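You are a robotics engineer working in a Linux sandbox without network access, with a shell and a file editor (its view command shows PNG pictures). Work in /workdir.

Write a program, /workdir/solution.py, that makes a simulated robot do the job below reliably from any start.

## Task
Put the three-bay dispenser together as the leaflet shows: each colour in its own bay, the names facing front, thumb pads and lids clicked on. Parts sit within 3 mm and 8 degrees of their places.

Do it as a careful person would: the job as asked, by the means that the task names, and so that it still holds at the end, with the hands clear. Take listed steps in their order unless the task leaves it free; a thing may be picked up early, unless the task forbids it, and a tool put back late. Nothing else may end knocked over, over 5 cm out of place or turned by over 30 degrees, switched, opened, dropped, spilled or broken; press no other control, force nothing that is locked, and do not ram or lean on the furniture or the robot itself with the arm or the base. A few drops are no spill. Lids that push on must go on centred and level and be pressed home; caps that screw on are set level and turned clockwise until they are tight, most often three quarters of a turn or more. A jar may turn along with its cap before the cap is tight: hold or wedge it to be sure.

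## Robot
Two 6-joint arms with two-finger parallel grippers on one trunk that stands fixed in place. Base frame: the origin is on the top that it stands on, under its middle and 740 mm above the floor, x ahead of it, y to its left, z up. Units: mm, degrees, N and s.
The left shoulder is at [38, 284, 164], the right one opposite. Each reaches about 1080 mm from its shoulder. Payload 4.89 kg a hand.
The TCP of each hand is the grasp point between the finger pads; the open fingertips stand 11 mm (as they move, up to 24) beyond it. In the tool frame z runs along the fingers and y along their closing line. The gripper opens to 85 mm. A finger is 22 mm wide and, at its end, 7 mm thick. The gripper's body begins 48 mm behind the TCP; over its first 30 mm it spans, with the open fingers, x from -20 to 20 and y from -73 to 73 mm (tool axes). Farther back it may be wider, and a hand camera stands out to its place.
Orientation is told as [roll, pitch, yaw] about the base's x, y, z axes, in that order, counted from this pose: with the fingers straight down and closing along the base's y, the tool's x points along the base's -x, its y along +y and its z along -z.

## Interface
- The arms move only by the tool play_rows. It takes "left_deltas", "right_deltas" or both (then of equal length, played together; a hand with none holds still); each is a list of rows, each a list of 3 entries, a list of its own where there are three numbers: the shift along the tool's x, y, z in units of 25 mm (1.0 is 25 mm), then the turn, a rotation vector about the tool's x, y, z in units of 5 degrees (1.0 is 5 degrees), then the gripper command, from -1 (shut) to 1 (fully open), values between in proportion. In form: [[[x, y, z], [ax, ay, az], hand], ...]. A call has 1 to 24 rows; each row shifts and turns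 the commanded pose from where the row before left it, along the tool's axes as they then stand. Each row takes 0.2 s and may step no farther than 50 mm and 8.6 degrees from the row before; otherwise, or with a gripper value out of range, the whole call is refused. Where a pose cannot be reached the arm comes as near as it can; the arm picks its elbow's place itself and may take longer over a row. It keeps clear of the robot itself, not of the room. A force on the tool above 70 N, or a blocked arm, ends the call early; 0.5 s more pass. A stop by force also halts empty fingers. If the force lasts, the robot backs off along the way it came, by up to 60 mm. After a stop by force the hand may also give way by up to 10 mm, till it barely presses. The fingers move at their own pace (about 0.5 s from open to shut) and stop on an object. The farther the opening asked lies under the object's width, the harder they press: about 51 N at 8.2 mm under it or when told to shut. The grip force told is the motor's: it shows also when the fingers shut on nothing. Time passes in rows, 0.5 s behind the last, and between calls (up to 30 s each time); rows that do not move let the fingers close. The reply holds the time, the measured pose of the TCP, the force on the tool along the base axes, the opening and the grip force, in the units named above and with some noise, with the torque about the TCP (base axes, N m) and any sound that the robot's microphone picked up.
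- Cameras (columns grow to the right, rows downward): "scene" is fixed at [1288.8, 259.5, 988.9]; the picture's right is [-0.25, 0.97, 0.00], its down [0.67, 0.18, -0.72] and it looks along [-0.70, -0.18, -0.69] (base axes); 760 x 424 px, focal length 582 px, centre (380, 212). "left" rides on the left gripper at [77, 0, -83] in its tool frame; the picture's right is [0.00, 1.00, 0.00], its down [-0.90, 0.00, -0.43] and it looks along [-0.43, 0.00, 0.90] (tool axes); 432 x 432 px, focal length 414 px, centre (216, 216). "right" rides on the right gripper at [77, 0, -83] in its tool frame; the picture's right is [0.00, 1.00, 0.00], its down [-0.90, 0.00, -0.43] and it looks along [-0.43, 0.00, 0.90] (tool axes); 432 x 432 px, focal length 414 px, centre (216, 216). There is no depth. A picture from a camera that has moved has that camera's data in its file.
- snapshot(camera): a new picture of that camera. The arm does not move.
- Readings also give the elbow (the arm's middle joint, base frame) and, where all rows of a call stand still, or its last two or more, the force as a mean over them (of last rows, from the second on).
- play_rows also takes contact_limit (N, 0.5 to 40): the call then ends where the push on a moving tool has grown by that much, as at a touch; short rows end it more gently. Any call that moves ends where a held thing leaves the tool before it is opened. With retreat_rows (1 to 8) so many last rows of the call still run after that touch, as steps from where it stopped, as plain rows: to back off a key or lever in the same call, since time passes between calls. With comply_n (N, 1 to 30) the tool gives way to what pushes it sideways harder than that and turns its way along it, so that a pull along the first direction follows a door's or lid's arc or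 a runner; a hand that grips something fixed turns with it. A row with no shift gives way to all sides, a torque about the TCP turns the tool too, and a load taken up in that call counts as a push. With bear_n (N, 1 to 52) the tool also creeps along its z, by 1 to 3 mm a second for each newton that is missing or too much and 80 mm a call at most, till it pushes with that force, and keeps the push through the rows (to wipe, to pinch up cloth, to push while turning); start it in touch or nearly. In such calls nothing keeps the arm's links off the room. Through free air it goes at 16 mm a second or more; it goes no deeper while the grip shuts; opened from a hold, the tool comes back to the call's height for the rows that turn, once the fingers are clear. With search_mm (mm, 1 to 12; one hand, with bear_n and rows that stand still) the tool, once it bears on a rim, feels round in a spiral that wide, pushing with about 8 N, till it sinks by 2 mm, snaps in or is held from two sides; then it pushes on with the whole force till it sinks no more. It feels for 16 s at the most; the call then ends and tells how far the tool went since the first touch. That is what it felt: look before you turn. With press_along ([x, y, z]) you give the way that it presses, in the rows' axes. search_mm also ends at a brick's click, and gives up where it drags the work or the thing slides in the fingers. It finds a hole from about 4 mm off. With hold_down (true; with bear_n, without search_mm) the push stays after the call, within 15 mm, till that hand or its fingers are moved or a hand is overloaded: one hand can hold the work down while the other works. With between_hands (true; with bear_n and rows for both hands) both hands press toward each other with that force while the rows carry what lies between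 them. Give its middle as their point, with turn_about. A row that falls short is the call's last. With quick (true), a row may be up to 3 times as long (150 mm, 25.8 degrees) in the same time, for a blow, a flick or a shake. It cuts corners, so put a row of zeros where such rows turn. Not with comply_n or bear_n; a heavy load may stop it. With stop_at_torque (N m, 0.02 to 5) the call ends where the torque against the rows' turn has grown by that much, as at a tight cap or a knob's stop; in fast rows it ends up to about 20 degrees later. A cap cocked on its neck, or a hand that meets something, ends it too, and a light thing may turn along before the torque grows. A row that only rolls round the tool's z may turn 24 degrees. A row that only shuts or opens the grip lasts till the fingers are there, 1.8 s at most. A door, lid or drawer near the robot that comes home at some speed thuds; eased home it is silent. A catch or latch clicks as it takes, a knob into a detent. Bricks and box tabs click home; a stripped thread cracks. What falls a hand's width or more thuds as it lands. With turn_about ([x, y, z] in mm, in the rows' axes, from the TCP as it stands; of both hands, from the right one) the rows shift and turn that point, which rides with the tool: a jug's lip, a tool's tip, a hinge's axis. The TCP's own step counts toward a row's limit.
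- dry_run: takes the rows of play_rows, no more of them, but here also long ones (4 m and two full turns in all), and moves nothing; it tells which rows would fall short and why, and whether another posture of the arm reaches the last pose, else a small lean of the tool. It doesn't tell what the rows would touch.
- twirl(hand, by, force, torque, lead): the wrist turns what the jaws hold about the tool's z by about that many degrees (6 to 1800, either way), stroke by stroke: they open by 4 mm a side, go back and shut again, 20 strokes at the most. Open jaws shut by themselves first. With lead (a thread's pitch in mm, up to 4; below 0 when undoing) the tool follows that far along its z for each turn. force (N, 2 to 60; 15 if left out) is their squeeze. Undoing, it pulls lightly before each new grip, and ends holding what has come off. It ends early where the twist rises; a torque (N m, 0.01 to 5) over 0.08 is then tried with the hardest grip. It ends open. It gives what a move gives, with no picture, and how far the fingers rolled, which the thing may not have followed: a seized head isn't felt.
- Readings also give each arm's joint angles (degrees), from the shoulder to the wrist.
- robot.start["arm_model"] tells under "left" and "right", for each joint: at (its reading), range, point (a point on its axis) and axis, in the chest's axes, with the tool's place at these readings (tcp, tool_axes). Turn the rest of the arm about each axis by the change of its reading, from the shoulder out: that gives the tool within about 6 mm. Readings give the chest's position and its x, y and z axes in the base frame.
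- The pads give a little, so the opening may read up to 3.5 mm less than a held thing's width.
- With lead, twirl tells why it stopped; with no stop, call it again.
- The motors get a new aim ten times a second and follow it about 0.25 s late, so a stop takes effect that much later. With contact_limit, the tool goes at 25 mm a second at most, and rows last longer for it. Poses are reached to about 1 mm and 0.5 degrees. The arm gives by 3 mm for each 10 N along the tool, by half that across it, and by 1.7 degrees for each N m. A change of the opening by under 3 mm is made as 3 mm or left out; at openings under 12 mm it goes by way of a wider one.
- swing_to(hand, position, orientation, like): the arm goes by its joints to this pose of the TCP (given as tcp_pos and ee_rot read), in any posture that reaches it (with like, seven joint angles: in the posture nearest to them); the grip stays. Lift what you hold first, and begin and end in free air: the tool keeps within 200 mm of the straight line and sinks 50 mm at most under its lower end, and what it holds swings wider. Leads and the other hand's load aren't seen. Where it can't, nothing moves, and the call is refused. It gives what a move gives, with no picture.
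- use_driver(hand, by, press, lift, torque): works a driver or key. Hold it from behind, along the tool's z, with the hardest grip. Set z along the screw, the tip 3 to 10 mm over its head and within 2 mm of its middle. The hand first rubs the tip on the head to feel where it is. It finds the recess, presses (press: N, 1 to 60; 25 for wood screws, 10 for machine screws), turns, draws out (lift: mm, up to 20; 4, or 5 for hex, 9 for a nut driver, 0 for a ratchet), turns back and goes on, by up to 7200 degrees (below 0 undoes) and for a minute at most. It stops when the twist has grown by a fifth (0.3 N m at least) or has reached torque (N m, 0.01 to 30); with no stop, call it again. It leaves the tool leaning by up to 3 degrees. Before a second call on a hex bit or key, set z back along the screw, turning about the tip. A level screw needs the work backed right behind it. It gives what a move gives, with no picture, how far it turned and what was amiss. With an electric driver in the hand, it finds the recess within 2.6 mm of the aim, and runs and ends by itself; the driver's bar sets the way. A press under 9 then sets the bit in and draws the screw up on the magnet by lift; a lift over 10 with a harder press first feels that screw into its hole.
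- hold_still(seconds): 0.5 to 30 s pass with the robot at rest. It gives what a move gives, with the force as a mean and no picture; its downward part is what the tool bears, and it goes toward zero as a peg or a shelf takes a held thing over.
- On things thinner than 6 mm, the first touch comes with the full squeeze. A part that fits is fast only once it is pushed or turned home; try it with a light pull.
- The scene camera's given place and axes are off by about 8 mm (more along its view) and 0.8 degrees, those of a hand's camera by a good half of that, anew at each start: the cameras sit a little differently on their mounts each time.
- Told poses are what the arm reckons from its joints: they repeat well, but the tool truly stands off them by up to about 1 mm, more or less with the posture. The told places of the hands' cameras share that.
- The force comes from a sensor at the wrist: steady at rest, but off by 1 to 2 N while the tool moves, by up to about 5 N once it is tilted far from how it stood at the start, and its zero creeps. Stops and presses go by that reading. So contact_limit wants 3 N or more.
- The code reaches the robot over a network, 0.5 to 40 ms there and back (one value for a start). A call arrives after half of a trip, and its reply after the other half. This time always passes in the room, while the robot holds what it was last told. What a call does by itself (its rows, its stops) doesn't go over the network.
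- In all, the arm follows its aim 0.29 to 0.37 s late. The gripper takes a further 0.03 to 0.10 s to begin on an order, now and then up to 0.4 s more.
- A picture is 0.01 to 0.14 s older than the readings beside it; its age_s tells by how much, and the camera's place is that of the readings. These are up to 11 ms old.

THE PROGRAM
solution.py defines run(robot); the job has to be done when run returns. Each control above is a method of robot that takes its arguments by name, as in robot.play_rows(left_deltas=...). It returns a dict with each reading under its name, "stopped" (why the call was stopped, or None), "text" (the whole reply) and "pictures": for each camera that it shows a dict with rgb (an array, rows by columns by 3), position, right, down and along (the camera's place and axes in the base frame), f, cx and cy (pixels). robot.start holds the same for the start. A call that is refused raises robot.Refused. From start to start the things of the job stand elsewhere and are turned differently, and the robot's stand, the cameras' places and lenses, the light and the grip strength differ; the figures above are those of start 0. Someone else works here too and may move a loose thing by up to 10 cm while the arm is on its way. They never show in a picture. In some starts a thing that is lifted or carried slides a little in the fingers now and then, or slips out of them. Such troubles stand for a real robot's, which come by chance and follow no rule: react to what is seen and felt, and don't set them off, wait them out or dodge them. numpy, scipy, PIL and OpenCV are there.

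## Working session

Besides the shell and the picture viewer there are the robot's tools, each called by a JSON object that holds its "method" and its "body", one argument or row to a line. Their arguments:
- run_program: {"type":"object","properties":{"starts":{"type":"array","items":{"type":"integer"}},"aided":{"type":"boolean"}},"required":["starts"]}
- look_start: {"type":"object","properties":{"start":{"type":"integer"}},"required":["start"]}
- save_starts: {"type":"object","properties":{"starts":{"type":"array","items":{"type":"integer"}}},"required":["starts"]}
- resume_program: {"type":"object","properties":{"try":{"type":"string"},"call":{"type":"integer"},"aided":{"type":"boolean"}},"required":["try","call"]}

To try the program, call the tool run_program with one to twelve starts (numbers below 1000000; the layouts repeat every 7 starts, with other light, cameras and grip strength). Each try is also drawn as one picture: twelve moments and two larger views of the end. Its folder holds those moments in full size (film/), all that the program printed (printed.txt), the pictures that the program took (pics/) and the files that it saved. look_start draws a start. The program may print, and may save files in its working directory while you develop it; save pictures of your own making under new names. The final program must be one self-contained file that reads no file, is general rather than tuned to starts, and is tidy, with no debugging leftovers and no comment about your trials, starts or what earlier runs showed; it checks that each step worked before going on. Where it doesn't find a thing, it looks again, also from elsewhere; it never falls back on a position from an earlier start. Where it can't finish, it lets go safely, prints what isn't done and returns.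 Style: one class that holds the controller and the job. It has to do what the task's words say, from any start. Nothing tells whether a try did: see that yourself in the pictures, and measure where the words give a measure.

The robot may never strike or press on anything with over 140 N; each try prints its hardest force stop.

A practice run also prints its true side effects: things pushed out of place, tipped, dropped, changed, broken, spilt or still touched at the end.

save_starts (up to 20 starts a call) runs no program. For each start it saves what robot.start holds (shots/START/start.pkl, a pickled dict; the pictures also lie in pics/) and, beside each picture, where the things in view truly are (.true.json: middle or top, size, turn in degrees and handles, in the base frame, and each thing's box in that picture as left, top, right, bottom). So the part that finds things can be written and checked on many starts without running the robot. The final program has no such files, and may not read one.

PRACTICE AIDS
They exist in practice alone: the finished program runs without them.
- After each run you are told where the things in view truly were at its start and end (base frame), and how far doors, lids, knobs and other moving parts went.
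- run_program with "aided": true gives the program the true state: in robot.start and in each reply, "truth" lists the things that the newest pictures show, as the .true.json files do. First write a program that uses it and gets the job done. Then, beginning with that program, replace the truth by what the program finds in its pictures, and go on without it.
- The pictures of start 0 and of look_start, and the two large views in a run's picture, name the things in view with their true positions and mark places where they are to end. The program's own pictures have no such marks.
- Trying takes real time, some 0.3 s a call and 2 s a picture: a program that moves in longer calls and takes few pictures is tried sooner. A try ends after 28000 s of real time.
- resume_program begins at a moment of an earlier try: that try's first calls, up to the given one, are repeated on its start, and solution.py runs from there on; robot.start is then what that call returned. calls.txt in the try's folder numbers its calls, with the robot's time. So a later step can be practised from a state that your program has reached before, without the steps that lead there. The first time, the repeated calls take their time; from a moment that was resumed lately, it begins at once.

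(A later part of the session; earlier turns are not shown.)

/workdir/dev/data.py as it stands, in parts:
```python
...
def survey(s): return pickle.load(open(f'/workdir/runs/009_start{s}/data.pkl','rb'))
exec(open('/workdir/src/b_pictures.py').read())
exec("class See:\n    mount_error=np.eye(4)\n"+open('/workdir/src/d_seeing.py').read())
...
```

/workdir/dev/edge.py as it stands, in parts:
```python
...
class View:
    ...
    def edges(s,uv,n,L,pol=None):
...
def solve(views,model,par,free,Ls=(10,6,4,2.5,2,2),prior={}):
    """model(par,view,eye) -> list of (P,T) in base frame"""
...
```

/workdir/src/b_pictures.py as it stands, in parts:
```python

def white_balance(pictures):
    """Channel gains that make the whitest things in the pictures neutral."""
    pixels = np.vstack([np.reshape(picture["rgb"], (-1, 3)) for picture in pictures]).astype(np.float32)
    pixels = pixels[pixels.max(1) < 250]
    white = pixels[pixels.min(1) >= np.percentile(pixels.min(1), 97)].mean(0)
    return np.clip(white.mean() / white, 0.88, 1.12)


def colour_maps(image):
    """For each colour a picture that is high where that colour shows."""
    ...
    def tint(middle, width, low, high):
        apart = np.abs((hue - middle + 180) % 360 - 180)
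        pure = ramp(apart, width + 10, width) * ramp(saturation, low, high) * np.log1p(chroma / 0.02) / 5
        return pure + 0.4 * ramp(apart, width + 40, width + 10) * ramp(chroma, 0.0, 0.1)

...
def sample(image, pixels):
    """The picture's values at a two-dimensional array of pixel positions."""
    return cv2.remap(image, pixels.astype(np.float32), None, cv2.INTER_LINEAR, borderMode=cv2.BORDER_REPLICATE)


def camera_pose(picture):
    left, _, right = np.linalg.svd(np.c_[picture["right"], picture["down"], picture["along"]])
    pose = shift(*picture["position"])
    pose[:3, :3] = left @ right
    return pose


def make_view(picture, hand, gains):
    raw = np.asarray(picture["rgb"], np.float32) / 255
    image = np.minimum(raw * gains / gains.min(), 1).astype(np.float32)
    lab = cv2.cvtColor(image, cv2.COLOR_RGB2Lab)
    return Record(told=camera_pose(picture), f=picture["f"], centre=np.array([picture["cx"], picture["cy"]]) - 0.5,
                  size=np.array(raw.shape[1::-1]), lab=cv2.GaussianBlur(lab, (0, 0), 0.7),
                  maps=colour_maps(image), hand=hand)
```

View /tmp/m.png

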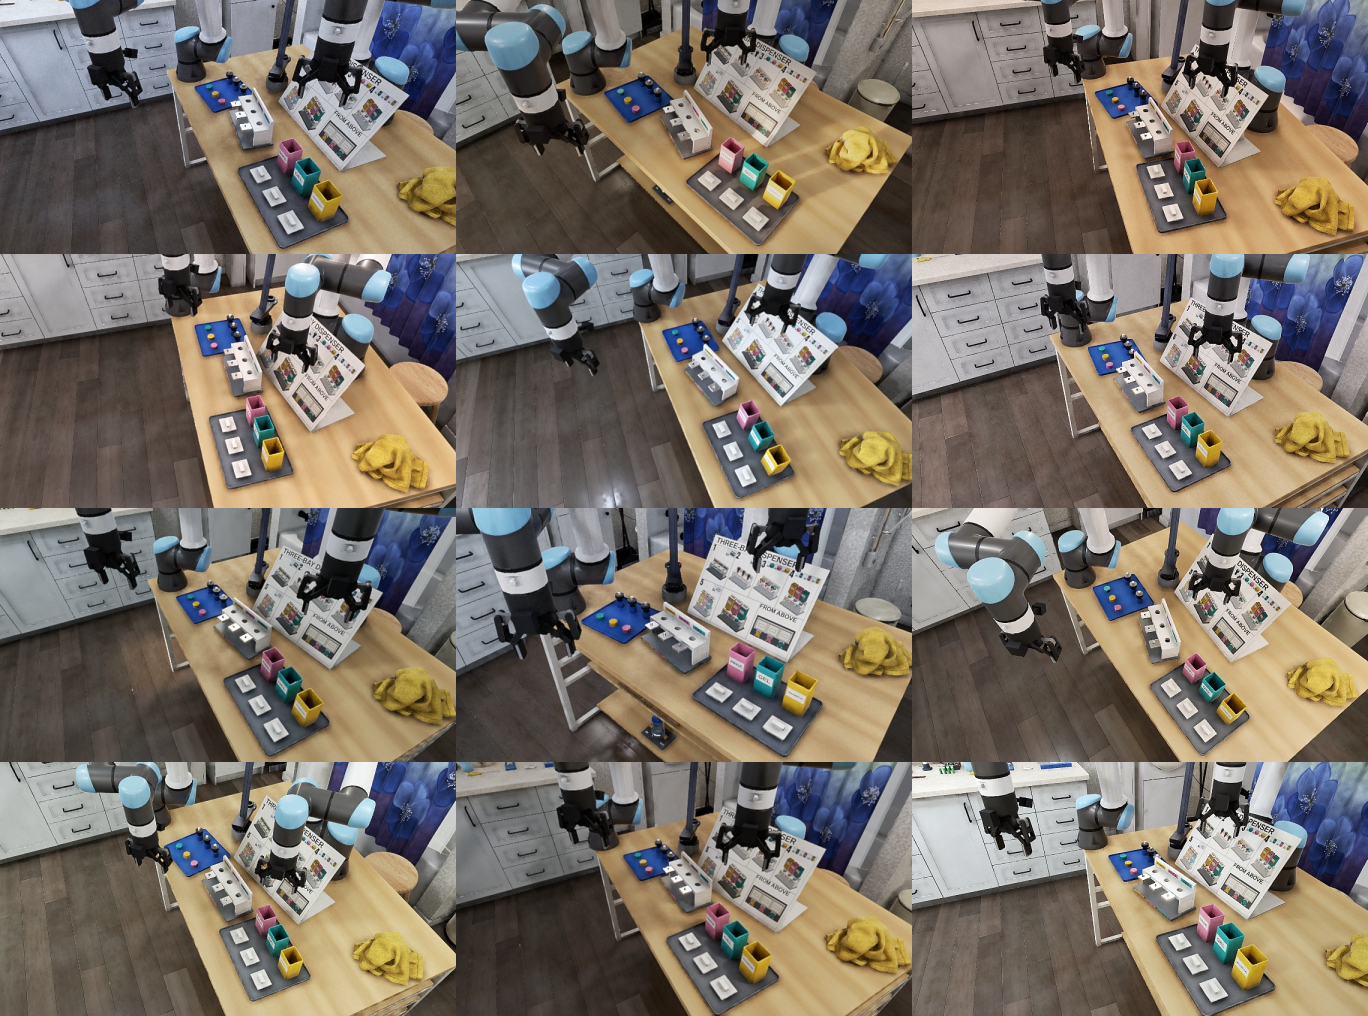

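```bash
cd /workdir && cp -r src /tmp/src_old && cat > src/a_geometry.py <<'E'
"""Puts the three-bay dispenser together with the right arm and its hand camera.

Things are modelled as groups of convex solids. The same models serve to find
things in pictures, to measure their poses and to keep the hand clear of them.
Poses are 4 x 4 matrices in the base frame; units are mm, degrees and N.
A step that goes wrong raises RuntimeError; the table is then surveyed afresh.
"""
from itertools import permutations, product
from types import SimpleNamespace as Record

import cv2
import numpy as np
from scipy.spatial.transform import Rotation

UP = np.array([0.0, 0.0, 1.0])
FINGERS_DOWN = np.diag([-1.0, 1.0, -1.0, 1.0])
COLOURS = ("yellow", "pink", "teal")


# ---- Poses ----

def shift(x=0.0, y=0.0, z=0.0):
    pose = np.eye(4)
    pose[:3, 3] = x, y, z
    return pose


def turn(x=0.0, y=0.0, z=0.0):
    """The pose turned by a rotation vector."""
    pose = np.eye(4)
    pose[:3, :3] = cv2.Rodrigues(np.radians([x, y, z], dtype=float))[0]
    return pose


def inverse(pose):
    return np.linalg.inv(pose)


def carry(pose, points):
    return np.asarray(points) @ pose[:3, :3].T + pose[:3, 3]


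def change(start, goal):
    """The shift and the rotation vector that lead from start to goal, in the axes of start."""
    pose = inverse(start) @ goal
    return pose[:3, 3], Rotation.from_matrix(pose[:3, :3]).as_rotvec(degrees=True)


def apart(one, other):
    """The distance and the angle between two poses."""
    return np.linalg.norm(change(one, other), axis=1)


def lean(pose):
    """The angle between a pose's z axis and the vertical."""
    return np.degrees(np.arccos(np.clip(pose[2, 2], -1, 1)))


def yaw(pose):
    return np.degrees(np.arctan2(pose[1, 0] - pose[0, 1], pose[0, 0] + pose[1, 1]))


def unit(vectors):
    return vectors / (np.linalg.norm(vectors, axis=-1, keepdims=True) + 1e-12)


def ramp(values, low, high):
    return np.clip((values - low) / (high - low), 0, 1)


# ---- Solids ----

def disc(radius):
    angles = np.radians(np.arange(0, 360, 12))
    return radius * np.c_[np.cos(angles), np.sin(angles)]


def oblong(width, depth, corner=0.0):
    signs = np.array([[1, 1], [-1, 1], [-1, -1], [1, -1]])
    if not corner:
        return signs * [width / 2, depth / 2]
    angles = np.radians(90 * np.arange(4)[:, None] + [10, 45, 80])
    arcs = corner * np.stack([np.cos(angles), np.sin(angles)], -1)
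    return (arcs + (signs * [width / 2 - corner, depth / 2 - corner])[:, None]).reshape(-1, 2)


def solid(colour, outline, heights, scales=1.0, at=(0, 0), pitch=3.5, printed=False):
    """A convex solid lofted from an outline: its face planes and points along its edges.

    A colour of None marks a solid whose edges are of no use in pictures.
    """
    count, levels = len(outline), len(heights)
    scales = np.broadcast_to(scales, levels)
    rings = np.array([np.c_[outline * s + at, np.full(count, z)] for z, s in zip(heights, scales)])
    ahead = np.roll(rings, -1, axis=1)
    sides = unit(np.cross(ahead[:-1] - rings[:-1], rings[1:] - rings[:-1])).reshape(-1, 3)
    normals = np.vstack([sides, -UP, UP])
    offsets = (rings.reshape(-1, 3) @ normals.T).max(0)
    faces = np.arange(len(sides)).reshape(-1, count)
    stacked = np.vstack([np.full(count, len(sides)), faces, np.full(count, len(sides) + 1)])
    starts = np.vstack([*rings, *rings[:-1]])
    spans = np.vstack([*(ahead - rings), *(rings[1:] - rings[:-1])])
    pairs = np.c_[np.r_[stacked[:-1].ravel(), faces.ravel()],
                  np.r_[stacked[1:].ravel(), np.roll(faces, 1, axis=1).ravel()]]
    shares = np.maximum(1, np.linalg.norm(spans, axis=1) // pitch).astype(int)
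    edge = np.repeat(np.arange(len(spans)), shares)
    along = np.concatenate([(np.arange(n) + 0.5) / n for n in shares])
    middle = rings.mean((0, 1))
    return Record(colour=colour, printed=printed, normals=normals, offsets=offsets, corners=rings.reshape(-1, 3),
                  middle=middle, radius=np.linalg.norm(rings - middle, axis=2).max(), pairs=pairs[edge],
                  points=starts[edge] + spans[edge] * along[:, None], tangents=unit(spans[edge]))


def block(colour, xs, ys, zs, **more):
    return solid(colour, oblong(np.ptp(xs), np.ptp(ys)), zs, at=(np.mean(xs), np.mean(ys)), **more)


def placed(body, pose):
    """A copy of a solid, moved by a pose."""
    normals = body.normals @ pose[:3, :3].T
    return Record(**{**vars(body), "normals": normals, "offsets": body.offsets + normals @ pose[:3, 3],
                     "corners": carry(pose, body.corners), "middle": carry(pose, body.middle),
                     "points": carry(pose, body.points), "tangents": body.tangents @ pose[:3, :3].T})


def thing(kind, solids, pose=None, colour=None):
    corners = np.vstack([body.corners for body in solids])
    return Record(kind=kind, colour=colour, solids=solids, pose=pose, corners=corners,
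                  points=np.vstack([body.points for body in solids]), middle=(corners.min(0) + corners.max(0)) / 2)


def posed(item, pose):
    return Record(**{**vars(item), "pose": pose})


def centre(item):
    return carry(item.pose, item.middle)


def resting(item, attitude, level):
    """The pose in which a thing of this attitude rests on a level, with its middle over the origin."""
    return shift(*-carry(attitude, item.middle)[:2], level - carry(attitude, item.corners)[:, 2].min()) @ attitude


def first_hits(eye, rays, things):
    """For each ray from the eye: the solid that it meets first (or None) and how far off."""
    met, depth = np.full(len(rays), None), np.full(len(rays), np.inf)
    for item in things:
        origin, local = carry(inverse(item.pose), eye), rays @ item.pose[:3, :3]
        for body in item.solids:
            toward = body.middle - origin
            near = np.flatnonzero((local @ toward) ** 2 > toward @ toward - body.radius ** 2)
            if not len(near):
                continue
            slope = local[near] @ body.normals.T + 1e-12
            crossing = (body.offsets - body.normals @ origin) / slope
            enter = np.where(slope < 0, crossing, -np.inf).max(1)
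            leave = np.where(slope > 0, crossing, np.inf).min(1)
            hit = (enter < leave) & (enter > 0) & (enter < depth[near])
            met[near[hit]], depth[near[hit]] = body, enter[hit]
    return met, depth


def gap(points, things, enough):
    """The least distance from the points to the things, or `enough` if there is more."""
    for item in things:
        local = carry(inverse(item.pose), points)
        local = local[((local > item.corners.min(0) - enough) & (local < item.corners.max(0) + enough)).all(1)]
        for body in item.solids if len(local) else ():
            enough = min(enough, (local @ body.normals.T - body.offsets).max(1).min())
    return enough


# ---- The things of the job ----

# The frame's x runs along the bays and its front is -y. Parts stand on their own z = 0.
BAYS = (-70.0, 0.0, 70.0)
HOLE_Y, STUD_Y = 12.8, -39.2
ROUND = range(0, 360, 30)

# The parts, in the leaflet's order.
#   seat: y and z in the frame;  spins: turns about its axis that leave the part the same;
#   grips: width and heading of the fingers;  band: the heights between which they take it;
#   lead: from how far above its seat it can touch;  hover: y and z from the seat, for the last look;
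#   push: the force that it gets while gripped;  falls: lean and roll in which it can come to lie;
#   hollow: height, outward sign and outline of an opening, and how much larger the rim around it is.
PARTS = {
    "pump": Record(seat=(HOLE_Y, 38), spins=ROUND, grips=[(33.4, a) for a in ROUND], band=(43, 54), lead=42,
                   hover=(0, 50), push=8, clicks=False, falls=[(77, 0)], hollow=None),
    "pad": Record(seat=(STUD_Y, 76.5), spins=ROUND, grips=[(30, a) for a in ROUND], band=(3.5, 16), lead=11,
                  hover=(-28, 25), push=18, clicks=True, falls=[(90, 0)], hollow=(0, -1, disc(3.5), 3)),
    "chamber": Record(seat=(HOLE_Y, 92), spins=[0], grips=[(50.5, 0), (50.5, 180), (58.6, 90), (58.6, 270)],
                      band=(72, 88), lead=13, hover=(-4, 34), push=14, clicks=False, falls=[(90, 0), (90, 90)],
                      hollow=(100, 1, oblong(44, 36, 18), 1.35)),
    "lid": Record(seat=(HOLE_Y, 185), spins=[0, 180], grips=[(14, 0), (14, 180)], band=(12.5, 23), lead=8,
                  hover=(0, 26), push=22, clicks=True, falls=[], hollow=None),
}


def frame_solids(colours):
    solids = [block(None, (-115, 115), (-57.5, 57.5), (0, 12), pitch=10),
              block("white", (-108, 108), (38.5, 49.1), (12, 111.4), pitch=6),
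              block("white", (-108.2, 108.2), (-17.5, 38.5), (68, 78.3), pitch=6),
              block("white", (-108.2, -102.3), (-17.5, 38.5), (12, 68), pitch=6),
              block("white", (102.3, 108.2), (-17.5, 38.5), (12, 68), pitch=6)]
    for x, colour in zip(BAYS, colours):
        solids += [solid("black", disc(10.1), (78.2, 78.4), at=(x, HOLE_Y)),
                   block(colour, (x - 27.7, x + 27.7), (38.4, 39), (91, 103.2), printed=True),
                   block(None, (x - 16, x + 16), (-55, -17.5), (68, 76), pitch=10),
                   solid(None, oblong(8, 8), (76, 86), at=(x, STUD_Y))]
    return solids


def make_part(kind, colour):
    if kind == "pump":
        solids = [solid(None, disc(9.5), (0, 10, 41), (0.4, 1, 1)),
                  solid("black", disc(16.7), (41, 54)),
                  solid("white", disc(6.1), (54, 64, 66), (1, 1, 0.75))]
    elif kind == "pad":
        solids = [solid(colour, disc(15), (0, 14.6, 17), (1, 1, 0.86))]
    elif kind == "chamber":
        solids = [solid(colour, oblong(58.6, 50.5, 4.2), (0, 1, 97.8, 100), (0.98, 1, 1, 0.92)),
                  block("white", (-24, 24), (-25.4, -24), (48.4, 75.6), printed=True)]
    else:
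        solids = [solid("white", oblong(50.7, 43.3, 2), (0, 7)),
                  solid("white", oblong(58, 50, 2.3), (7, 10.2)),
                  solid("white", oblong(36, 14, 3), (10.2, 22, 25), (1, 1, 0.8))]
    return thing(kind, solids, colour=colour)


def make_leaflet():
    return thing("leaflet", [placed(block("white", (-210, 210), (0, 4), (0, 303), pitch=12), turn(x=-30))])


def rests(item, level=3.0, fallen=False):
    """The poses in which a thing can stand, or lie after a fall, over the origin."""
    spec = PARTS.get(item.kind)
    if fallen:
        attitudes = [turn(z=a) @ turn(y=tip) @ turn(z=roll) for tip, roll in spec.falls for a in range(0, 360, 12)]
    elif spec:
        attitudes = [turn(z=a) for a in ([0] if spec.spins is ROUND else range(0, 180, 10))]
    else:
        attitudes = [turn(z=a) for a in range(0, 360, 6)]
    return [resting(item, attitude, level) for attitude in attitudes]


def look_alikes(part):
    """The poses in which a part would have the same contour as it has now."""
    if not PARTS[part.kind].hollow:
        return [part.pose]
    flips = [turn(), turn(y=180)] + ([turn(z=180), turn(x=180)] if part.kind == "chamber" else [])
    return [part.pose @ shift(*part.middle) @ flip @ shift(*-part.middle) for flip in flips]


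def mismatch(item, one, other):
    """The distance and the angle between two poses of a thing, as far as they make a difference."""
    spins = PARTS[item.kind].spins if item.kind in PARTS else [0]
    angle = lean(inverse(one) @ other) if spins is ROUND else min(apart(one, other @ turn(z=a))[1] for a in spins)
    return np.linalg.norm(carry(one, item.middle) - carry(other, item.middle)), angle


def alike(item, one, other, distance=15, angle=30):
    return np.less(mismatch(item, one, other), (distance, angle)).all()


# ---- The hand and the arm ----

def finger_reach(opening):
    """How far the fingertips stand beyond the TCP."""
    return np.interp(opening, (0, 30, 50, 70, 85), (24.3, 23.8, 21.4, 16.5, 11))


def make_hand(opening, pose=None):
    """The gripper with its camera and wrist, in the tool frame."""
    tip, half = finger_reach(opening), opening / 2
    solids = [block("black", (-20, 20), (-45, 45), (-75, -48), pitch=9),
              block("black", (-38, 38), (-45, 45), (-150, -70), pitch=9),
              block("black", (38, 98), (-25, 25), (-118, -98), pitch=9),
              block("black", (62, 98), (-25, 25), (-98, -84), pitch=9),
              block("black", (-55, -38), (-20, 20), (-121, -83), pitch=9),
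              solid("black", oblong(90, 90, 40), (-260, -150), pitch=20)]
    for side in (-1, 1):
        solids += [block("black", (-11, 11), side * np.array([half, half + 8]), (tip - 38, tip), pitch=5),
                   block("black", (-14, 14), side * np.array([half + 7, half + 20]), (tip - 48, tip - 22), pitch=6),
                   block("black", (-20, 20), side * np.array([half + 4, half + 31]), (-75, tip - 48), pitch=8)]
    return thing("hand", solids, pose)


def grasps(part):
    """The ways to take a part: the tool's pose in the part's frame, the width, and the tilt from its axis."""
    spec = PARTS[part.kind]
    (low, top), height = spec.band, part.corners[:, 2].max()
    tilts = [*range(-60, 61, 10), *([*range(75, 286, 15)] if spec.hollow else [])]
    for (width, heading), tilt in product(spec.grips, tilts):
        across, along = abs(np.sin(np.radians(tilt))), np.cos(np.radians(tilt))
        if abs(along) < 0.4:
            level, depth = height / 2, 5
        else:
            level, depth = top if along > 0 else height - top, (top - low - 11 * across) / abs(along)
        pose = turn(z=heading) @ shift(z=level) @ turn(y=tilt) @ FINGERS_DOWN @ shift(z=depth - finger_reach(width))
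        yield Record(pose=pose, width=width, tilt=tilt)


def tool_pose(reply, side):
    pose = shift(*reply[f"{side}_tcp_pos"])
    pose[:3, :3] = Rotation.from_euler("xyz", reply[f"{side}_ee_rot"], degrees=True).as_matrix()
    return pose @ FINGERS_DOWN


def make_arm(start, side):
    model, chest = start["arm_model"][side], np.array(start["chest position"])
    turning = np.ptp(model["range"], axis=1) > 1
    at, limits, points, axes = (np.array(model[key], float)[turning] for key in ("at", "range", "point", "axis"))
    return Record(rest=at, limits=limits, points=points + chest, axes=unit(axes), tool=tool_pose(start, side))


def forward(arm, angles):
    """The tool's pose at these joint angles, with a point on each joint's axis and that axis."""
    pose, points, axes = np.eye(4), [], []
    for point, axis, angle in zip(arm.points, arm.axes, angles - arm.rest):
        points.append(carry(pose, point))
        axes.append(pose[:3, :3] @ axis)
        pose = pose @ shift(*point) @ turn(*axis * angle) @ shift(*-point)
    return pose @ arm.tool, np.array(points), np.array(axes)


def bearing(arm, point):
    return np.degrees(np.arctan2(*(point[:2] - arm.points[0, :2])[::-1]))


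def joint_angles(arm, goal):
    """The joint angles that bring the tool to a pose in the arm's usual posture, or None."""
    angles = arm.rest.copy()
    swing = bearing(arm, goal[:3, 3]) - bearing(arm, arm.tool[:3, 3])
    angles[0] += swing * arm.axes[0, 2]
    angles[5] += (yaw(goal @ inverse(arm.tool)) - swing) * arm.axes[5, 2]
    for _ in range(25):
        pose, points, axes = forward(arm, angles)
        offset, rotation = np.array(change(pose, goal)) @ pose[:3, :3].T
        error = np.r_[offset, 200 * np.radians(rotation)]
        if np.linalg.norm(error) < 1:
            return np.r_[angles[:5], (angles[5] + 180) % 360 - 180]
        slopes = np.c_[np.cross(axes, pose[:3, 3] - points), 200 * axes]
        step = np.degrees(np.linalg.solve(slopes @ slopes.T + 100 * np.eye(6), slopes @ error))
        angles += step * min(1, 20 / np.abs(step).max())
    return None


def strain(arm, angles):
    """A cost that grows toward the joints' limits and toward a stretched elbow."""
    if angles is None:
        return np.inf
    margins = np.r_[angles - arm.limits[:, 0], arm.limits[:, 1] - angles, angles[2] - 25]
    return np.inf if margins.min() < 4 else 3 * (ramp(margins, 25, 4) ** 2).sum()


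def paced(poses, step):
    """Poses a row apart along a chain of poses, with half steps at both ends."""
    changes = [change(one, other) for one, other in zip(poses, poses[1:])]
    lengths = [max(np.linalg.norm(offset) / step, np.linalg.norm(rotation) / 8) for offset, rotation in changes]
    marks = np.r_[0, np.cumsum(np.add(lengths, 1e-6))]
    count = int(np.ceil(marks[-1]))
    places = np.interp((np.arange(count) + 0.5) / count * marks[-1], marks, np.arange(len(marks)))
    return [poses[int(p)] @ shift(*p % 1 * changes[int(p)][0]) @ turn(*p % 1 * changes[int(p)][1])
            for p in places] + [poses[-1]]


def rows_through(poses, opening):
    changes = (change(one, other) for one, other in zip(poses, poses[1:]))
    return [[(offset / 25).tolist(), (rotation / 5).tolist(), opening / 42.5 - 1] for offset, rotation in changes]


def at_height(pose, height):
    return shift(z=height - pose[2, 3]) @ pose
E
python3 - <<'E'
s=open('/workdir/src/b_pictures.py').read()
s=s.replace('\n\ndef white_balance','\n\n# ---- Pictures ----\n\ndef white_balance',1)
s=s.replace('apart = np.abs((hue','off = np.abs((hue').replace('ramp(apart,','ramp(off,')
s=s.replace("maps=colour_maps(image), hand=hand)","maps=colour_maps(image), picture=picture, hand=hand, found={})")
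open('/workdir/src/b_pictures.py','w').write(s)
E
cat > src/c_motion.py <<'E'


# ---- The controller ----

# Places on the table that the camera is aimed at in a survey; the first three are always looked at.
SWEEP = ((230, -190), (390, 30), (560, 270), (420, 200), (600, 60), (200, -20), (440, -190), (700, 330), (380, 400))
SURVEY_HEIGHT = 430
MOST_SETBACKS = 24


class Assembler:
    def __init__(self, robot):
        self.robot = robot
        self.arm = make_arm(robot.start, "right")
        self.held, self.clicked = None, False
        self.note(robot.start)
        self.aim, self.opening = self.tool, 85
        self.mount = inverse(self.tool) @ camera_pose(robot.start["pictures"]["right"])
        self.mount_error, self.gains = np.eye(4), None
        self.frame, self.leaflet, self.colours = None, None, [None] * 3
        self.seats = [Record(kind=kind, bay=bay, part=None, pose=None, tries=0) for kind in PARTS for bay in range(3)]
        self.loose, self.spots, self.false_places, self.failed_tools = [], [], [], []

    def around(self, *without):
        """The known things, but for these and the held one."""
        return [item for item in (self.frame, self.leaflet, *self.loose)
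                if item and not any(item is other for other in (self.held, *without))]

    # ---- Moving ----

    def note(self, reply):
        self.clicked |= "snap" in str(reply.get("heard"))
        if "right_tcp_pos" in reply:
            self.tool = tool_pose(reply, "right")
            self.force = np.array(reply["right_ft_force"])
            self.width = reply["right_gripper_width"]
        if self.held:
            self.held.pose = self.tool @ self.held.hold

    def play(self, poses, **options):
        """Lead the tool through poses. Returns False if it was stopped on the way."""
        rows = rows_through([self.aim, *poses], self.opening)
        for first in range(0, len(rows), 24):
            reply = self.robot.play_rows(right_deltas=rows[first:first + 24], **options)
            self.note(reply)
            stopped = reply["stopped"] or ""
            self.aim = self.tool if stopped else poses[:first + 24][-1]
            if self.held and ("left the tool" in stopped or self.width < self.held.width - 6):
                kind, self.held = self.held.kind, None
                raise RuntimeError(f"the {kind} slipped out of the fingers")
            if stopped:
                return False
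        return True

    def move(self, *legs, step=45, **options):
        """Go through free air along chains of poses and check that the end was reached."""
        self.aim, poses = self.tool, [self.tool]
        for leg in legs:
            chain = [poses[-1], *leg]
            if len(poses) == 1 or len(leg) > 1 or apart(*chain).max() > 0.1:
                poses += paced(chain, step)
        if not self.play(poses[1:], **options):
            raise RuntimeError("the hand met something")
        if np.any(apart(self.tool, poses[-1]) > (8, 4)):
            raise RuntimeError("the arm fell short")

    def settle(self, goal):
        """Go a short way and trim what is left."""
        for _ in range(3):
            if np.all(apart(self.tool, goal) < (0.45, 0.4)):
                break
            self.move([goal], step=12)

    def set_fingers(self, opening):
        self.opening = opening
        self.play([self.aim])

    def crossing(self, start, goal, count):
        """Poses on the straight line between two poses, turned as the joints would turn the tool."""
        ends = joint_angles(self.arm, start), joint_angles(self.arm, goal)
        if ends[0] is None or ends[1] is None:
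            raise RuntimeError("a pose is out of reach")
        poses = []
        for share in np.linspace(0, 1, count)[1:-1]:
            poses.append(forward(self.arm, ends[0] + share * (ends[1] - ends[0]))[0])
            poses[-1][:3, 3] = start[:3, 3] + share * (goal[:3, 3] - start[:3, 3])
        return [start, *poses, goal]

    def travel(self, goal):
        """Go up, across at the lowest height that clears all known things, and down."""
        points = make_hand(max(self.width, self.opening)).points
        if self.held:
            points = np.vstack([points, carry(self.held.hold, self.held.points)])
        way = self.crossing(self.tool, goal, 3 + int(apart(self.tool, goal)[0] / 20) + 9)
        height = max(self.tool[2, 3], goal[2, 3])
        while height < SURVEY_HEIGHT:
            swept = np.vstack([carry(at_height(pose, height - 10), points) for pose in way])
            if swept[:, 2].min() > 45 and gap(swept, self.around(), 7) >= 7:
                break
            height += 15
        way = [at_height(pose, height) for pose in way]
        self.move(way[:1], way[1:], [goal])

    def in_reach(self, goal):
        """Ask the robot whether it can come down on a pose from above."""
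        above = shift(z=60) @ goal
        height = max(self.tool[2, 3], above[2, 3])
        try:
            way = [at_height(pose, height) for pose in self.crossing(self.tool, above, 8)]
            reply = self.robot.dry_run(right_deltas=rows_through([self.tool, *way, goal], self.opening))
        except (RuntimeError, self.robot.Refused):
            return False
        return "fall short" not in reply["text"]

    def park_left_arm(self):
        """Raise the left hand and draw it back over its own base, out of the right arm's way."""
        arm = make_arm(self.robot.start, "left")
        angles = arm.rest.copy()
        angles[1:4] = -18, 48, 30
        raised = at_height(arm.tool, max(480, arm.tool[2, 3]))
        rows = rows_through([arm.tool, *paced([arm.tool, raised], 45), *paced([raised, forward(arm, angles)[0]], 45)], 85)
        for first in range(0, len(rows), 24):
            if self.robot.play_rows(left_deltas=rows[first:first + 24])["stopped"]:
                raise RuntimeError("the left arm could not be drawn back")
E
cat > src/d_seeing.py <<'E'

    # ---- Measuring things in pictures ----

    def snap(self, camera="right"):
        reply = self.robot.snapshot(camera=camera)
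        self.note(reply)
        gains = np.ones(3) if self.gains is None else self.gains
        return make_view(reply["pictures"][camera], make_hand(self.width, self.tool), gains)

    def camera(self, view):
        return view.told @ self.mount_error

    def project(self, view, points):
        local = carry(inverse(self.camera(view)), points)
        return local[..., :2] / np.maximum(local[..., 2:], 1) * view.f + view.centre

    def rays(self, view, pixels):
        return unit(np.c_[(pixels - view.centre) / view.f, np.ones(len(pixels))]) @ self.camera(view)[:3, :3].T

    def in_sight(self, view, item):
        """What can hide a thing in a picture."""
        return [view.hand, *self.around(item), *([self.held] if self.held and self.held is not item else [])]

    def outline(self, view, item, others=()):
        """The points of a thing's edges at which its colour should end in this picture."""
        eye = self.camera(view)[:3, 3]
        local_eye = carry(inverse(item.pose), eye)
        rows, owners = [], []
        for body in item.solids:
            if body.colour:
                facing = body.normals @ local_eye > body.offsets
                rim = facing[body.pairs[:, 0]] != facing[body.pairs[:, 1]]
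                points = body.points[rim]
                rows.append([points, points + body.tangents[rim], np.broadcast_to(body.middle, points.shape)])
                owners += [body] * len(points)
        places = carry(item.pose, np.concatenate(rows, axis=1))
        pixels, ahead, middles = self.project(view, places)
        normals = unit(ahead - pixels) @ [[0, 1], [-1, 0]]
        normals *= np.sign((normals * (pixels - middles)).sum(1, keepdims=True))
        probes = self.rays(view, np.vstack([pixels - 1.5 * normals, pixels + 2 * normals]))
        met, depth = first_hits(eye, probes, [item, *others])
        ends = [inner is own and not (outer and outer.colour == own.colour)
                for own, inner, outer in zip(owners, *met.reshape(2, -1))]
        behind = depth[len(owners):] - np.linalg.norm(places[0] - eye, axis=1)
        keep = np.array(ends, bool) & (behind > -8) & (pixels > 3).all(1) & (pixels < view.size - 4).all(1)
        colours = np.array([body.colour for body in owners])
        return Record(points=places[0][keep], pixels=pixels[keep], normals=normals[keep], colours=colours[keep],
                      view=view)

    @staticmethod
    def contrast(outline, offsets, span):
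        """How clearly each outline point's colour ends at each of the pixel offsets (0 to 1)."""
        pixels = outline.pixels[:, None].astype(np.float32) + offsets
        across = (span * outline.normals[:, None]).astype(np.float32)
        drop = np.zeros(pixels.shape[:2], np.float32)
        for colour in set(outline.colours):
            own, image = outline.colours == colour, outline.view.maps[colour]
            drop[own] = sample(image, pixels[own] - across[own]) - sample(image, pixels[own] + across[own])
        return ramp(drop, 0.05, 0.3)

    def find_edges(self, outline, reach):
        """For each outline point, the offset of the picture's edge along its normal, and whether there is one."""
        if not len(outline.points):
            return np.zeros(0), np.zeros(0, bool)
        steps = np.arange(-reach - 1.5, reach + 1.6, 0.5)
        offsets = outline.normals[:, None] * steps[:, None]
        sideways = (outline.normals @ [[0, 1], [-1, 0]])[:, None]
        profile = sum(sample(outline.view.lab, outline.pixels[:, None] + offsets + k * sideways) for k in (-1, 0, 1))
        slope = np.linalg.norm(profile[:, 2:] - profile[:, :-2], axis=2) / 3
        before, here, after = slope[:, :-2], slope[:, 1:-1], slope[:, 2:]
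        steps = steps[2:-2]
        merit = ((here >= before) & (here > after) & (here > 1.5)) * np.sqrt(here) * np.exp(-(steps / reach) ** 2)
        merit *= self.contrast(outline, offsets[:, 2:-2], 2.5) * (self.contrast(outline, offsets[:, 2:-2], 1) > 0)
        best = np.arange(len(merit)), merit.argmax(1)
        fraction = (before - after)[best] / np.minimum((before - 2 * here + after)[best], -1e-6) / 4
        return steps[best[1]] + np.clip(fraction, -0.5, 0.5), merit[best] > 0.3

    def borne_out(self, item, view):
        """For each point of a thing's outline, whether the picture has a fitting edge there."""
        offsets, found = self.find_edges(self.outline(view, item, self.in_sight(view, item)), 2.5)
        return found & (np.abs(offsets) < 1.8)

    def support(self, item, view):
        """The share of a thing's outline that a picture bears out; a thing mostly hidden gets little."""
        borne = self.borne_out(item, view)
        return borne.sum() / max(len(borne), 28)

    def fit(self, item, views, spread, axes=None, reaches=(9, 5, 3, 2, 2), mount=1e-6):
        """Move a thing until its outline lies on the pictures' edges.

        spread is how far it may be off, along and about the given axes (the base's by default).
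        With mount = 1 the camera's place on the hand is corrected too.
        """
        pivot = np.eye(4) if axes is None else axes.copy()
        stiffness = np.r_[np.maximum(spread, 0.01), mount * np.array([5, 5, 5, 0.5, 0.5, 0.5]), 0.3] ** -2.0
        total = np.zeros(13)
        for reach in reaches:
            pivot[:3, 3] = centre(item)
            slopes, errors = [], []
            for view in views:
                camera, outline = self.camera(view), self.outline(view, item, self.in_sight(view, item))
                offsets, found = self.find_edges(outline, reach)
                local = carry(inverse(camera), outline.points)
                inward = (outline.normals * local[:, :2]).sum(1) / local[:, 2]
                by_camera = np.c_[outline.normals, -inward] * view.f / local[:, 2:]
                by_pivot = by_camera @ camera[:3, :3].T @ pivot[:3, :3]
                levers = carry(inverse(pivot), outline.points)
                slopes.append(np.c_[by_pivot, np.radians(np.cross(levers, by_pivot)), -by_camera,
                                    -np.radians(np.cross(local, by_camera)), np.ones(len(local))][found])
                errors.append(offsets[found] - total[12])
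            slopes, errors, step = np.vstack(slopes), np.concatenate(errors), np.zeros(13)
            for scale in (reach, reach / 2, reach / 4, reach / 4):
                weighted = slopes.T / (1 + ((errors - slopes @ step) / scale) ** 2)
                step = np.linalg.solve(weighted @ slopes + np.diag(stiffness), weighted @ errors - stiffness * total)
            total += step
            item.pose = pivot @ shift(*step[:3]) @ turn(*step[3:6]) @ inverse(pivot) @ item.pose
            self.mount_error = self.mount_error @ shift(*step[6:9]) @ turn(*step[9:12])

    def guesses(self, view, item, poses, count, near=None):
        """The likeliest poses of a thing in a picture, from the poses in which it can rest over the origin."""
        plain = thing(item.kind, [body for body in item.solids if not body.printed])
        eye, height = self.camera(view)[:3, 3], carry(poses[0], item.middle)[2]
        size = max(60, np.ptp(item.corners, axis=0).max() * 0.4)
        moves = np.array(list(product(np.linspace(-0.55, 0.55, 23) * size, repeat=2)))

        def best_move(cell, pose):
            pixels = self.project(view, np.r_[cell, height] + [[0, 0, 0], [1, 0, 0], [0, 1, 0]])
            per_mm = pixels[1:] - pixels[0]
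            outline = self.outline(view, posed(plain, shift(*cell) @ pose))
            if len(outline.points) < 20:
                return 0, pose
            span = max(2.5, size / 24 * np.linalg.norm(per_mm, axis=1).max())
            contrast = self.contrast(outline, (moves @ per_mm).astype(np.float32), span)
            groups = [contrast[outline.colours == colour] for colour in set(outline.colours)]
            scores = np.exp(np.average([np.log((g.sum(0) + 1) / (len(g) + 8)) for g in groups], axis=0,
                                       weights=[np.sqrt(len(g)) for g in groups]))
            return scores.max(), shift(*cell + moves[scores.argmax()]) @ pose

        if near is None:
            colour = next(body.colour for body in plain.solids if body.colour)
            rows, columns = np.nonzero(cv2.erode(view.maps[colour], np.ones((3, 3)))[::2, ::2] > 0.6)
            rays = self.rays(view, 2.0 * np.c_[columns, rows])
            rays = rays[rays[:, 2] < -0.4]
            places = (eye + rays * (height - eye[2]) / rays[:, 2:])[:, :2]
            places = places[np.linalg.norm(places - self.arm.points[0, :2], axis=1) < 1100]
            cells, sizes = np.unique(size * np.round(places / size), axis=0, return_counts=True)
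            cells = sorted(cells[sizes > 5], key=lambda cell: -max(best_move(cell, p)[0] for p in poses[::4]))
        else:
            rays = unit(near - eye)
            cells = [(eye + rays * (height - eye[2]) / rays[2])[:2]]
        chosen = []
        for score, pose in sorted((best_move(cell, pose) for cell in cells[:2 * count + 2] for pose in poses),
                                  key=lambda entry: -entry[0]):
            if score > 0.3 and len(chosen) < count and not any(alike(item, pose, other) for other in chosen):
                chosen.append(pose)
        return chosen

    def hollowness(self, part, view):
        """Positive if a part's opening shows dark where it should be, negative if that end looks shut."""
        if not PARTS[part.kind].hollow:
            return 0
        level, outward, opening, rim = PARTS[part.kind].hollow
        rings = np.array([np.c_[opening * scale, np.full(len(opening), level)] for scale in (0.5, 0.75, 1, rim)])
        rings, eye = carry(part.pose, rings), self.camera(view)[:3, 3]
        toward = eye - rings[2]
        hidden = first_hits(eye, -unit(toward), self.in_sight(view, part))[1] < np.linalg.norm(toward, axis=1)
        if hidden.any() or outward * unit(toward[0]) @ part.pose[:3, 2] < 0.3:
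            return 0
        light = sample(view.lab, self.project(view, rings))[..., 0] + 5
        return np.clip(0.75 - np.percentile(light[:3], 15) / np.percentile(light[2:], 85), -0.2, 0.2) * 5

    def likeness(self, part, views):
        """How much speaks for a part's pose: edges that are there, less those that are not, and its opening."""
        return sum((2 * self.borne_out(part, view) - 1).sum() + 25 * self.hollowness(part, view) for view in views)
E
cat > src/e_finding.py <<'E'

    # ---- Finding things ----

    def look_pose(self, target, heading, elevation, distance):
        """The tool pose at which the camera looks at a point."""
        sight = shift(*target) @ turn(z=heading) @ turn(y=elevation - 90) @ FINGERS_DOWN @ turn(z=90)
        return sight @ shift(z=-distance) @ inverse(self.mount)

    def look_closely(self, item, views, distance):
        """Look at a thing from where much of it shows, and from another side than in the earlier views."""
        hand, options = make_hand(self.opening), []
        earlier = [unit(view.told[:3, 3] - centre(item)) for view in views]
        for heading, elevation in product(yaw(item.pose) + np.arange(0, 360, 30), (52, 66, 80)):
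            tool = self.look_pose(centre(item), heading, elevation, distance)
            angles = joint_angles(self.arm, tool)
            if strain(self.arm, angles) > 4 or gap(carry(tool, hand.points), self.around(), 30) < 30:
                continue
            view = Record(told=tool @ self.mount, f=414, centre=np.full(2, 216), size=np.full(2, 432))
            shown = len(self.outline(view, item, [posed(hand, tool), *self.around(item)]).points)
            novelty = min([0.7] + [np.linalg.norm(unit(view.told[:3, 3] - centre(item)) - way) for way in earlier])
            options.append((shown * novelty / (1 + apart(self.tool, tool)[1] / 900), tool))
        for _, tool in sorted(options, key=lambda option: -option[0])[:20]:
            if self.in_reach(tool):
                self.travel(tool)
                return self.snap()
        raise RuntimeError(f"there is no place from which to look at the {item.kind}")

    def survey(self, least):
        """Look over the table from at least so many places, and from more until all that is needed is found."""
        self.move([at_height(self.tool, max(SURVEY_HEIGHT - 100, self.tool[2, 3]))])
        self.opening, views, framed = 85, [], False
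        believed, self.loose = self.loose, []
        for spot in SWEEP:
            radius = np.linalg.norm(spot - self.arm.points[0, :2])
            tool = self.look_pose((*spot, 0), bearing(self.arm, np.array(spot)),
                                  np.interp(radius, (290, 560, 850), (85, 72, 65)), 570)
            if not self.in_reach(tool):
                continue
            self.travel(tool)
            views.append(self.snap())
            if len(views) < least and spot != SWEEP[-1]:
                continue
            if self.gains is None:
                self.gains = white_balance([view.picture for view in views])
                views = [make_view(view.picture, view.hand, self.gains) for view in views]
                self.find_leaflet()
            framed = framed or self.find_frame(views)
            if framed and self.find_parts(views, believed):
                return
        if not framed:
            raise RuntimeError("the frame was not found")

    def sightings(self, item, views, poses, count):
        """Fitted copies of a thing at its likeliest places in the pictures, the best supported first."""
        key, found = (item.kind, item.colour, lean(poses[0]) > 10), []
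        for view in views:
            if key not in view.found:
                view.found[key] = [posed(item, pose) for pose in self.guesses(view, item, poses, count)]
                for copy in view.found[key]:
                    self.fit(copy, [view], (8, 8, 0, 0, 0, 8), reaches=(7, 4, 2, 2))
            found += [(self.support(copy, view), copy) for copy in view.found[key]]
        return sorted(found, key=lambda entry: -entry[0])

    def find_leaflet(self):
        """The leaflet only has to be kept clear of, so the scene camera is exact enough for it."""
        leaflet = make_leaflet()
        found = self.sightings(leaflet, [self.snap("scene")], rests(leaflet, 0), 2)
        if found and found[0][0] > 0.4:
            self.leaflet = found[0][1]

    def build_frame(self, pose, without=None):
        """Model the frame and the parts seated in it as one thing."""
        self.frame = thing("frame", frame_solids(self.colours) + [
            placed(body, seat.pose) for seat in self.seats if seat.part and seat is not without
            for body in seat.part.solids], pose)

    def find_frame(self, views):
        """Find the frame, measure it from close by, and with it the camera's place on the hand."""
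        if self.frame:
            before = self.frame.pose
            self.fit(self.frame, views, (3, 3, 0, 0, 0, 1))
            still = max(self.support(self.frame, view) for view in views) > 0.6
            still, self.frame.pose = still and alike(self.frame, before, self.frame.pose, 2.5, 1), before
            if still:
                return True
        self.build_frame(None)
        model, self.frame = self.frame, None
        for _, self.frame in self.sightings(model, views, rests(model, 0), 3)[:3]:
            close, mount_error, first = [], self.mount_error, self.colours[0] is None
            for distance in (320, 320, 300, 220) if first else (380, 340):
                close.append(self.look_closely(self.frame, close, distance))
                self.fit(self.frame, close, (10, 10, 0, 0, 0, 5), reaches=(14, 9, 6, 4, 3, 2, 2),
                         mount=1 if first and len(close) > 1 else 1e-6)
                if self.support(self.frame, close[-1]) < 0.35:
                    break
            else:
                if not first or self.read_bays(close):
                    self.mount_error = mount_error
                    self.fit(self.frame, close, (10, 10, 0, 0, 0, 5), reaches=(14, 9, 6, 4, 3, 2, 2, 2),
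                             mount=1 if first else 1e-6)
                    return True
            self.mount_error = mount_error
        self.frame = None
        return False

    def read_bays(self, views):
        """Tell each bay's colour from its label on the frame's wall."""
        facing = max(views, key=lambda view: view.told[:3, 2] @ self.frame.pose[:3, 1])
        labels = [[(bay + x, 38.4, z) for x in range(-24, 25, 3) for z in (94, 97, 100)] for bay in BAYS]
        pixels = self.project(facing, carry(self.frame.pose, labels))
        shown = {colour: sample(facing.maps[colour], pixels).mean(1) for colour in COLOURS}
        order = max(permutations(COLOURS), key=lambda order: sum(shown[c][bay] for bay, c in enumerate(order)))
        if min(shown[colour][bay] for bay, colour in enumerate(order)) < 0.3:
            return False
        self.colours = order
        self.build_frame(self.frame.pose)
        return True

    def wanted(self, seat):
        return seat.kind, self.colours[seat.bay] if seat.kind in ("pad", "chamber") else None

    def find_parts(self, views, believed):
        """Look for a loose part for each empty seat. Returns whether none is missing."""
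        needs = [self.wanted(seat) for seat in self.seats if not seat.part]
        self.loose = []
        for need in sorted(set(needs), key=lambda need: (need[0] != "chamber", str(need))):
            model, count = make_part(*need), needs.count(need)
            found = [(max(self.support(part, view) for view in views), part)
                     for part in believed if (part.kind, part.colour) == need]
            found += self.sightings(model, views, rests(model), count + 2)
            if PARTS[model.kind].falls and len(self.best_of(found, count, 0.8)) < count:
                found += self.sightings(model, views, rests(model, fallen=True), 3)
            self.loose += self.best_of(found, count, 0.45)
        if not self.spots:
            self.spots = [centre(part)[:2] for part in self.loose if part.kind in ("chamber", "lid")]
        return len(self.loose) == len(needs)

    def best_of(self, found, count, least):
        """The best supported sightings that are of different things; places found empty before count less."""
        def trust(entry):
            support, part = entry
            return support * 0.75 ** sum(np.linalg.norm(centre(part) - place) < 12 for place in self.false_places)

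        chosen = []
        for entry in sorted(found, key=trust, reverse=True):
            if trust(entry) >= least and all(np.linalg.norm(centre(entry[1]) - centre(c)) > 28 for c in chosen):
                chosen.append(entry[1])
        return chosen[:count]

    def examine(self, part):
        """Measure a loose part from several sides, until it is plain how it stands or lies."""
        self.loose = [other for other in self.loose if other is not part]
        views, poses, level = [], [part.pose], max(3, carry(part.pose, part.corners)[:, 2].min())
        try:
            while len(views) < 4:
                self.loose.append(part)
                views.append(self.look_closely(part, views, 200 + 0.7 * np.ptp(part.corners[:, 2])))
                self.loose.pop()
                poses += self.guesses(views[-1], part, rests(part, level), 2, centre(part))
                ranked = self.rank(part, poses, views)
                if PARTS[part.kind].falls and min(self.support(ranked[0][1], view) for view in views) < 0.8:
                    poses += self.guesses(views[-1], part, rests(part, fallen=True), 4, centre(part))
                    ranked = self.rank(part, poses, views)
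                (score, best), poses = ranked[0], []
                for _, copy in ranked:
                    if len(poses) < 3 and not any(alike(part, pose, alias) for pose in poses for alias in look_alikes(copy)):
                        poses.append(copy.pose)
                part.pose = best.pose
                rival = max([s for s, copy in ranked if not alike(part, copy.pose, best.pose)], default=-np.inf)
                supports = [self.support(best, view) for view in views]
                if max(supports) < 0.4:
                    break
                if len(views) > 1 and sorted(supports)[-2] > 0.55 and (score - rival > 20 or len(views) == 4):
                    return
        finally:
            self.loose = [other for other in self.loose if other is not part] + [part]
        self.false_places.append(centre(part))
        raise RuntimeError(f"the {part.kind} could not be made out where it was expected")

    def rank(self, part, poses, views):
        """Fit a part from each of these poses; returns the fitted copies with their likeness, the best first."""
        plain, ranked = thing(part.kind, [body for body in part.solids if not body.printed]), []
        for pose in poses:
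            upright = min(lean(pose), 180 - lean(pose)) < 1
            copies = [posed(plain, pose)]
            self.fit(copies[0], views, (8, 8, 2 * len(views), 0, 0, 8), reaches=(12, 7, 4, 2, 2))
            if not upright or min(self.support(copies[0], view) for view in views) < 0.7:
                copies.append(posed(plain, copies[0].pose))
                self.fit(copies[1], views, (6, 6, 6, 8, 8, 8), reaches=(14, 9, 6, 4, 3, 2, 2))
            for handicap, copy in zip((0, 10 * upright), copies):
                for alias in look_alikes(copy):
                    ranked.append((self.likeness(posed(part, alias), views) - handicap, posed(part, alias)))
        return sorted(ranked, key=lambda entry: -entry[0])

    def follow(self, item, view, spread, axes=None, most=(6, 6)):
        """Refine a thing's pose from one picture. Returns False, and leaves the pose, if it is not there."""
        before = item.pose
        self.fit(item, [view], spread, axes, reaches=(12, 8, 5, 3, 2, 2))
        if self.support(item, view) > 0.42 and alike(item, before, item.pose, *most):
            return True
        item.pose = before
        return False
E
cat > src/f_job.py <<'E'

    # ---- Choosing a grasp ----

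    def effort(self, part, pose, grasp):
        """What it costs to hold a part at a pose by a grasp, and the wrist's angle; the cost may be infinite."""
        tool = pose @ grasp.pose
        tilt = lean(tool @ FINGERS_DOWN)
        if tilt > 62:
            return np.inf, 0
        key = (grasp.width, *np.round(tool[:3].ravel(), 2))
        if key not in self.efforts:
            points = carry(tool, np.vstack([self.hands[grasp.width + extra] for extra in (0, 16)]))
            room = gap(points + 4 * UP, self.around(part), 15)
            clear = room > 2 and points[:, 2].min() > carry(pose, part.corners)[:, 2].min() + 1.5
            angles = joint_angles(self.arm, tool) if clear else None
            failures = sum(np.all(apart(tool, failed) < (15, 18)) for failed in self.failed_tools)
            cost = strain(self.arm, angles) + (tilt / 25) ** 2 + (15 - room) / 3 + 8 * failures
            self.efforts[key] = cost, 0 if angles is None else angles[5]
        return self.efforts[key]

    def plan(self, part, goals):
        """The easiest grasp and goal for moving a part in one go, or None; it must be possible to go on from there."""
        every = list(grasps(part))
        self.hands = {width + extra: make_hand(width + extra).points
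                      for width, _ in PARTS[part.kind].grips for extra in (0, 16)}
        self.efforts, reachable, options = {}, {}, []
        for grasp in every:
            taking, wrist = self.effort(part, part.pose, grasp)
            for goal in goals if np.isfinite(taking) else ():
                leaving, wrist_then = self.effort(part, goal, grasp)
                if np.isfinite(leaving):
                    options.append((taking + leaving + abs(wrist_then - wrist) / 240 + grasp.width / 4, grasp, goal))

        def reached(tool):
            key = tuple(np.round(tool[:3].ravel(), 2))
            if key not in reachable:
                reachable[key] = self.in_reach(tool)
            return reachable[key]

        for _, grasp, goal in sorted(options, key=lambda option: option[0]):
            if len(reachable) > 150:
                break
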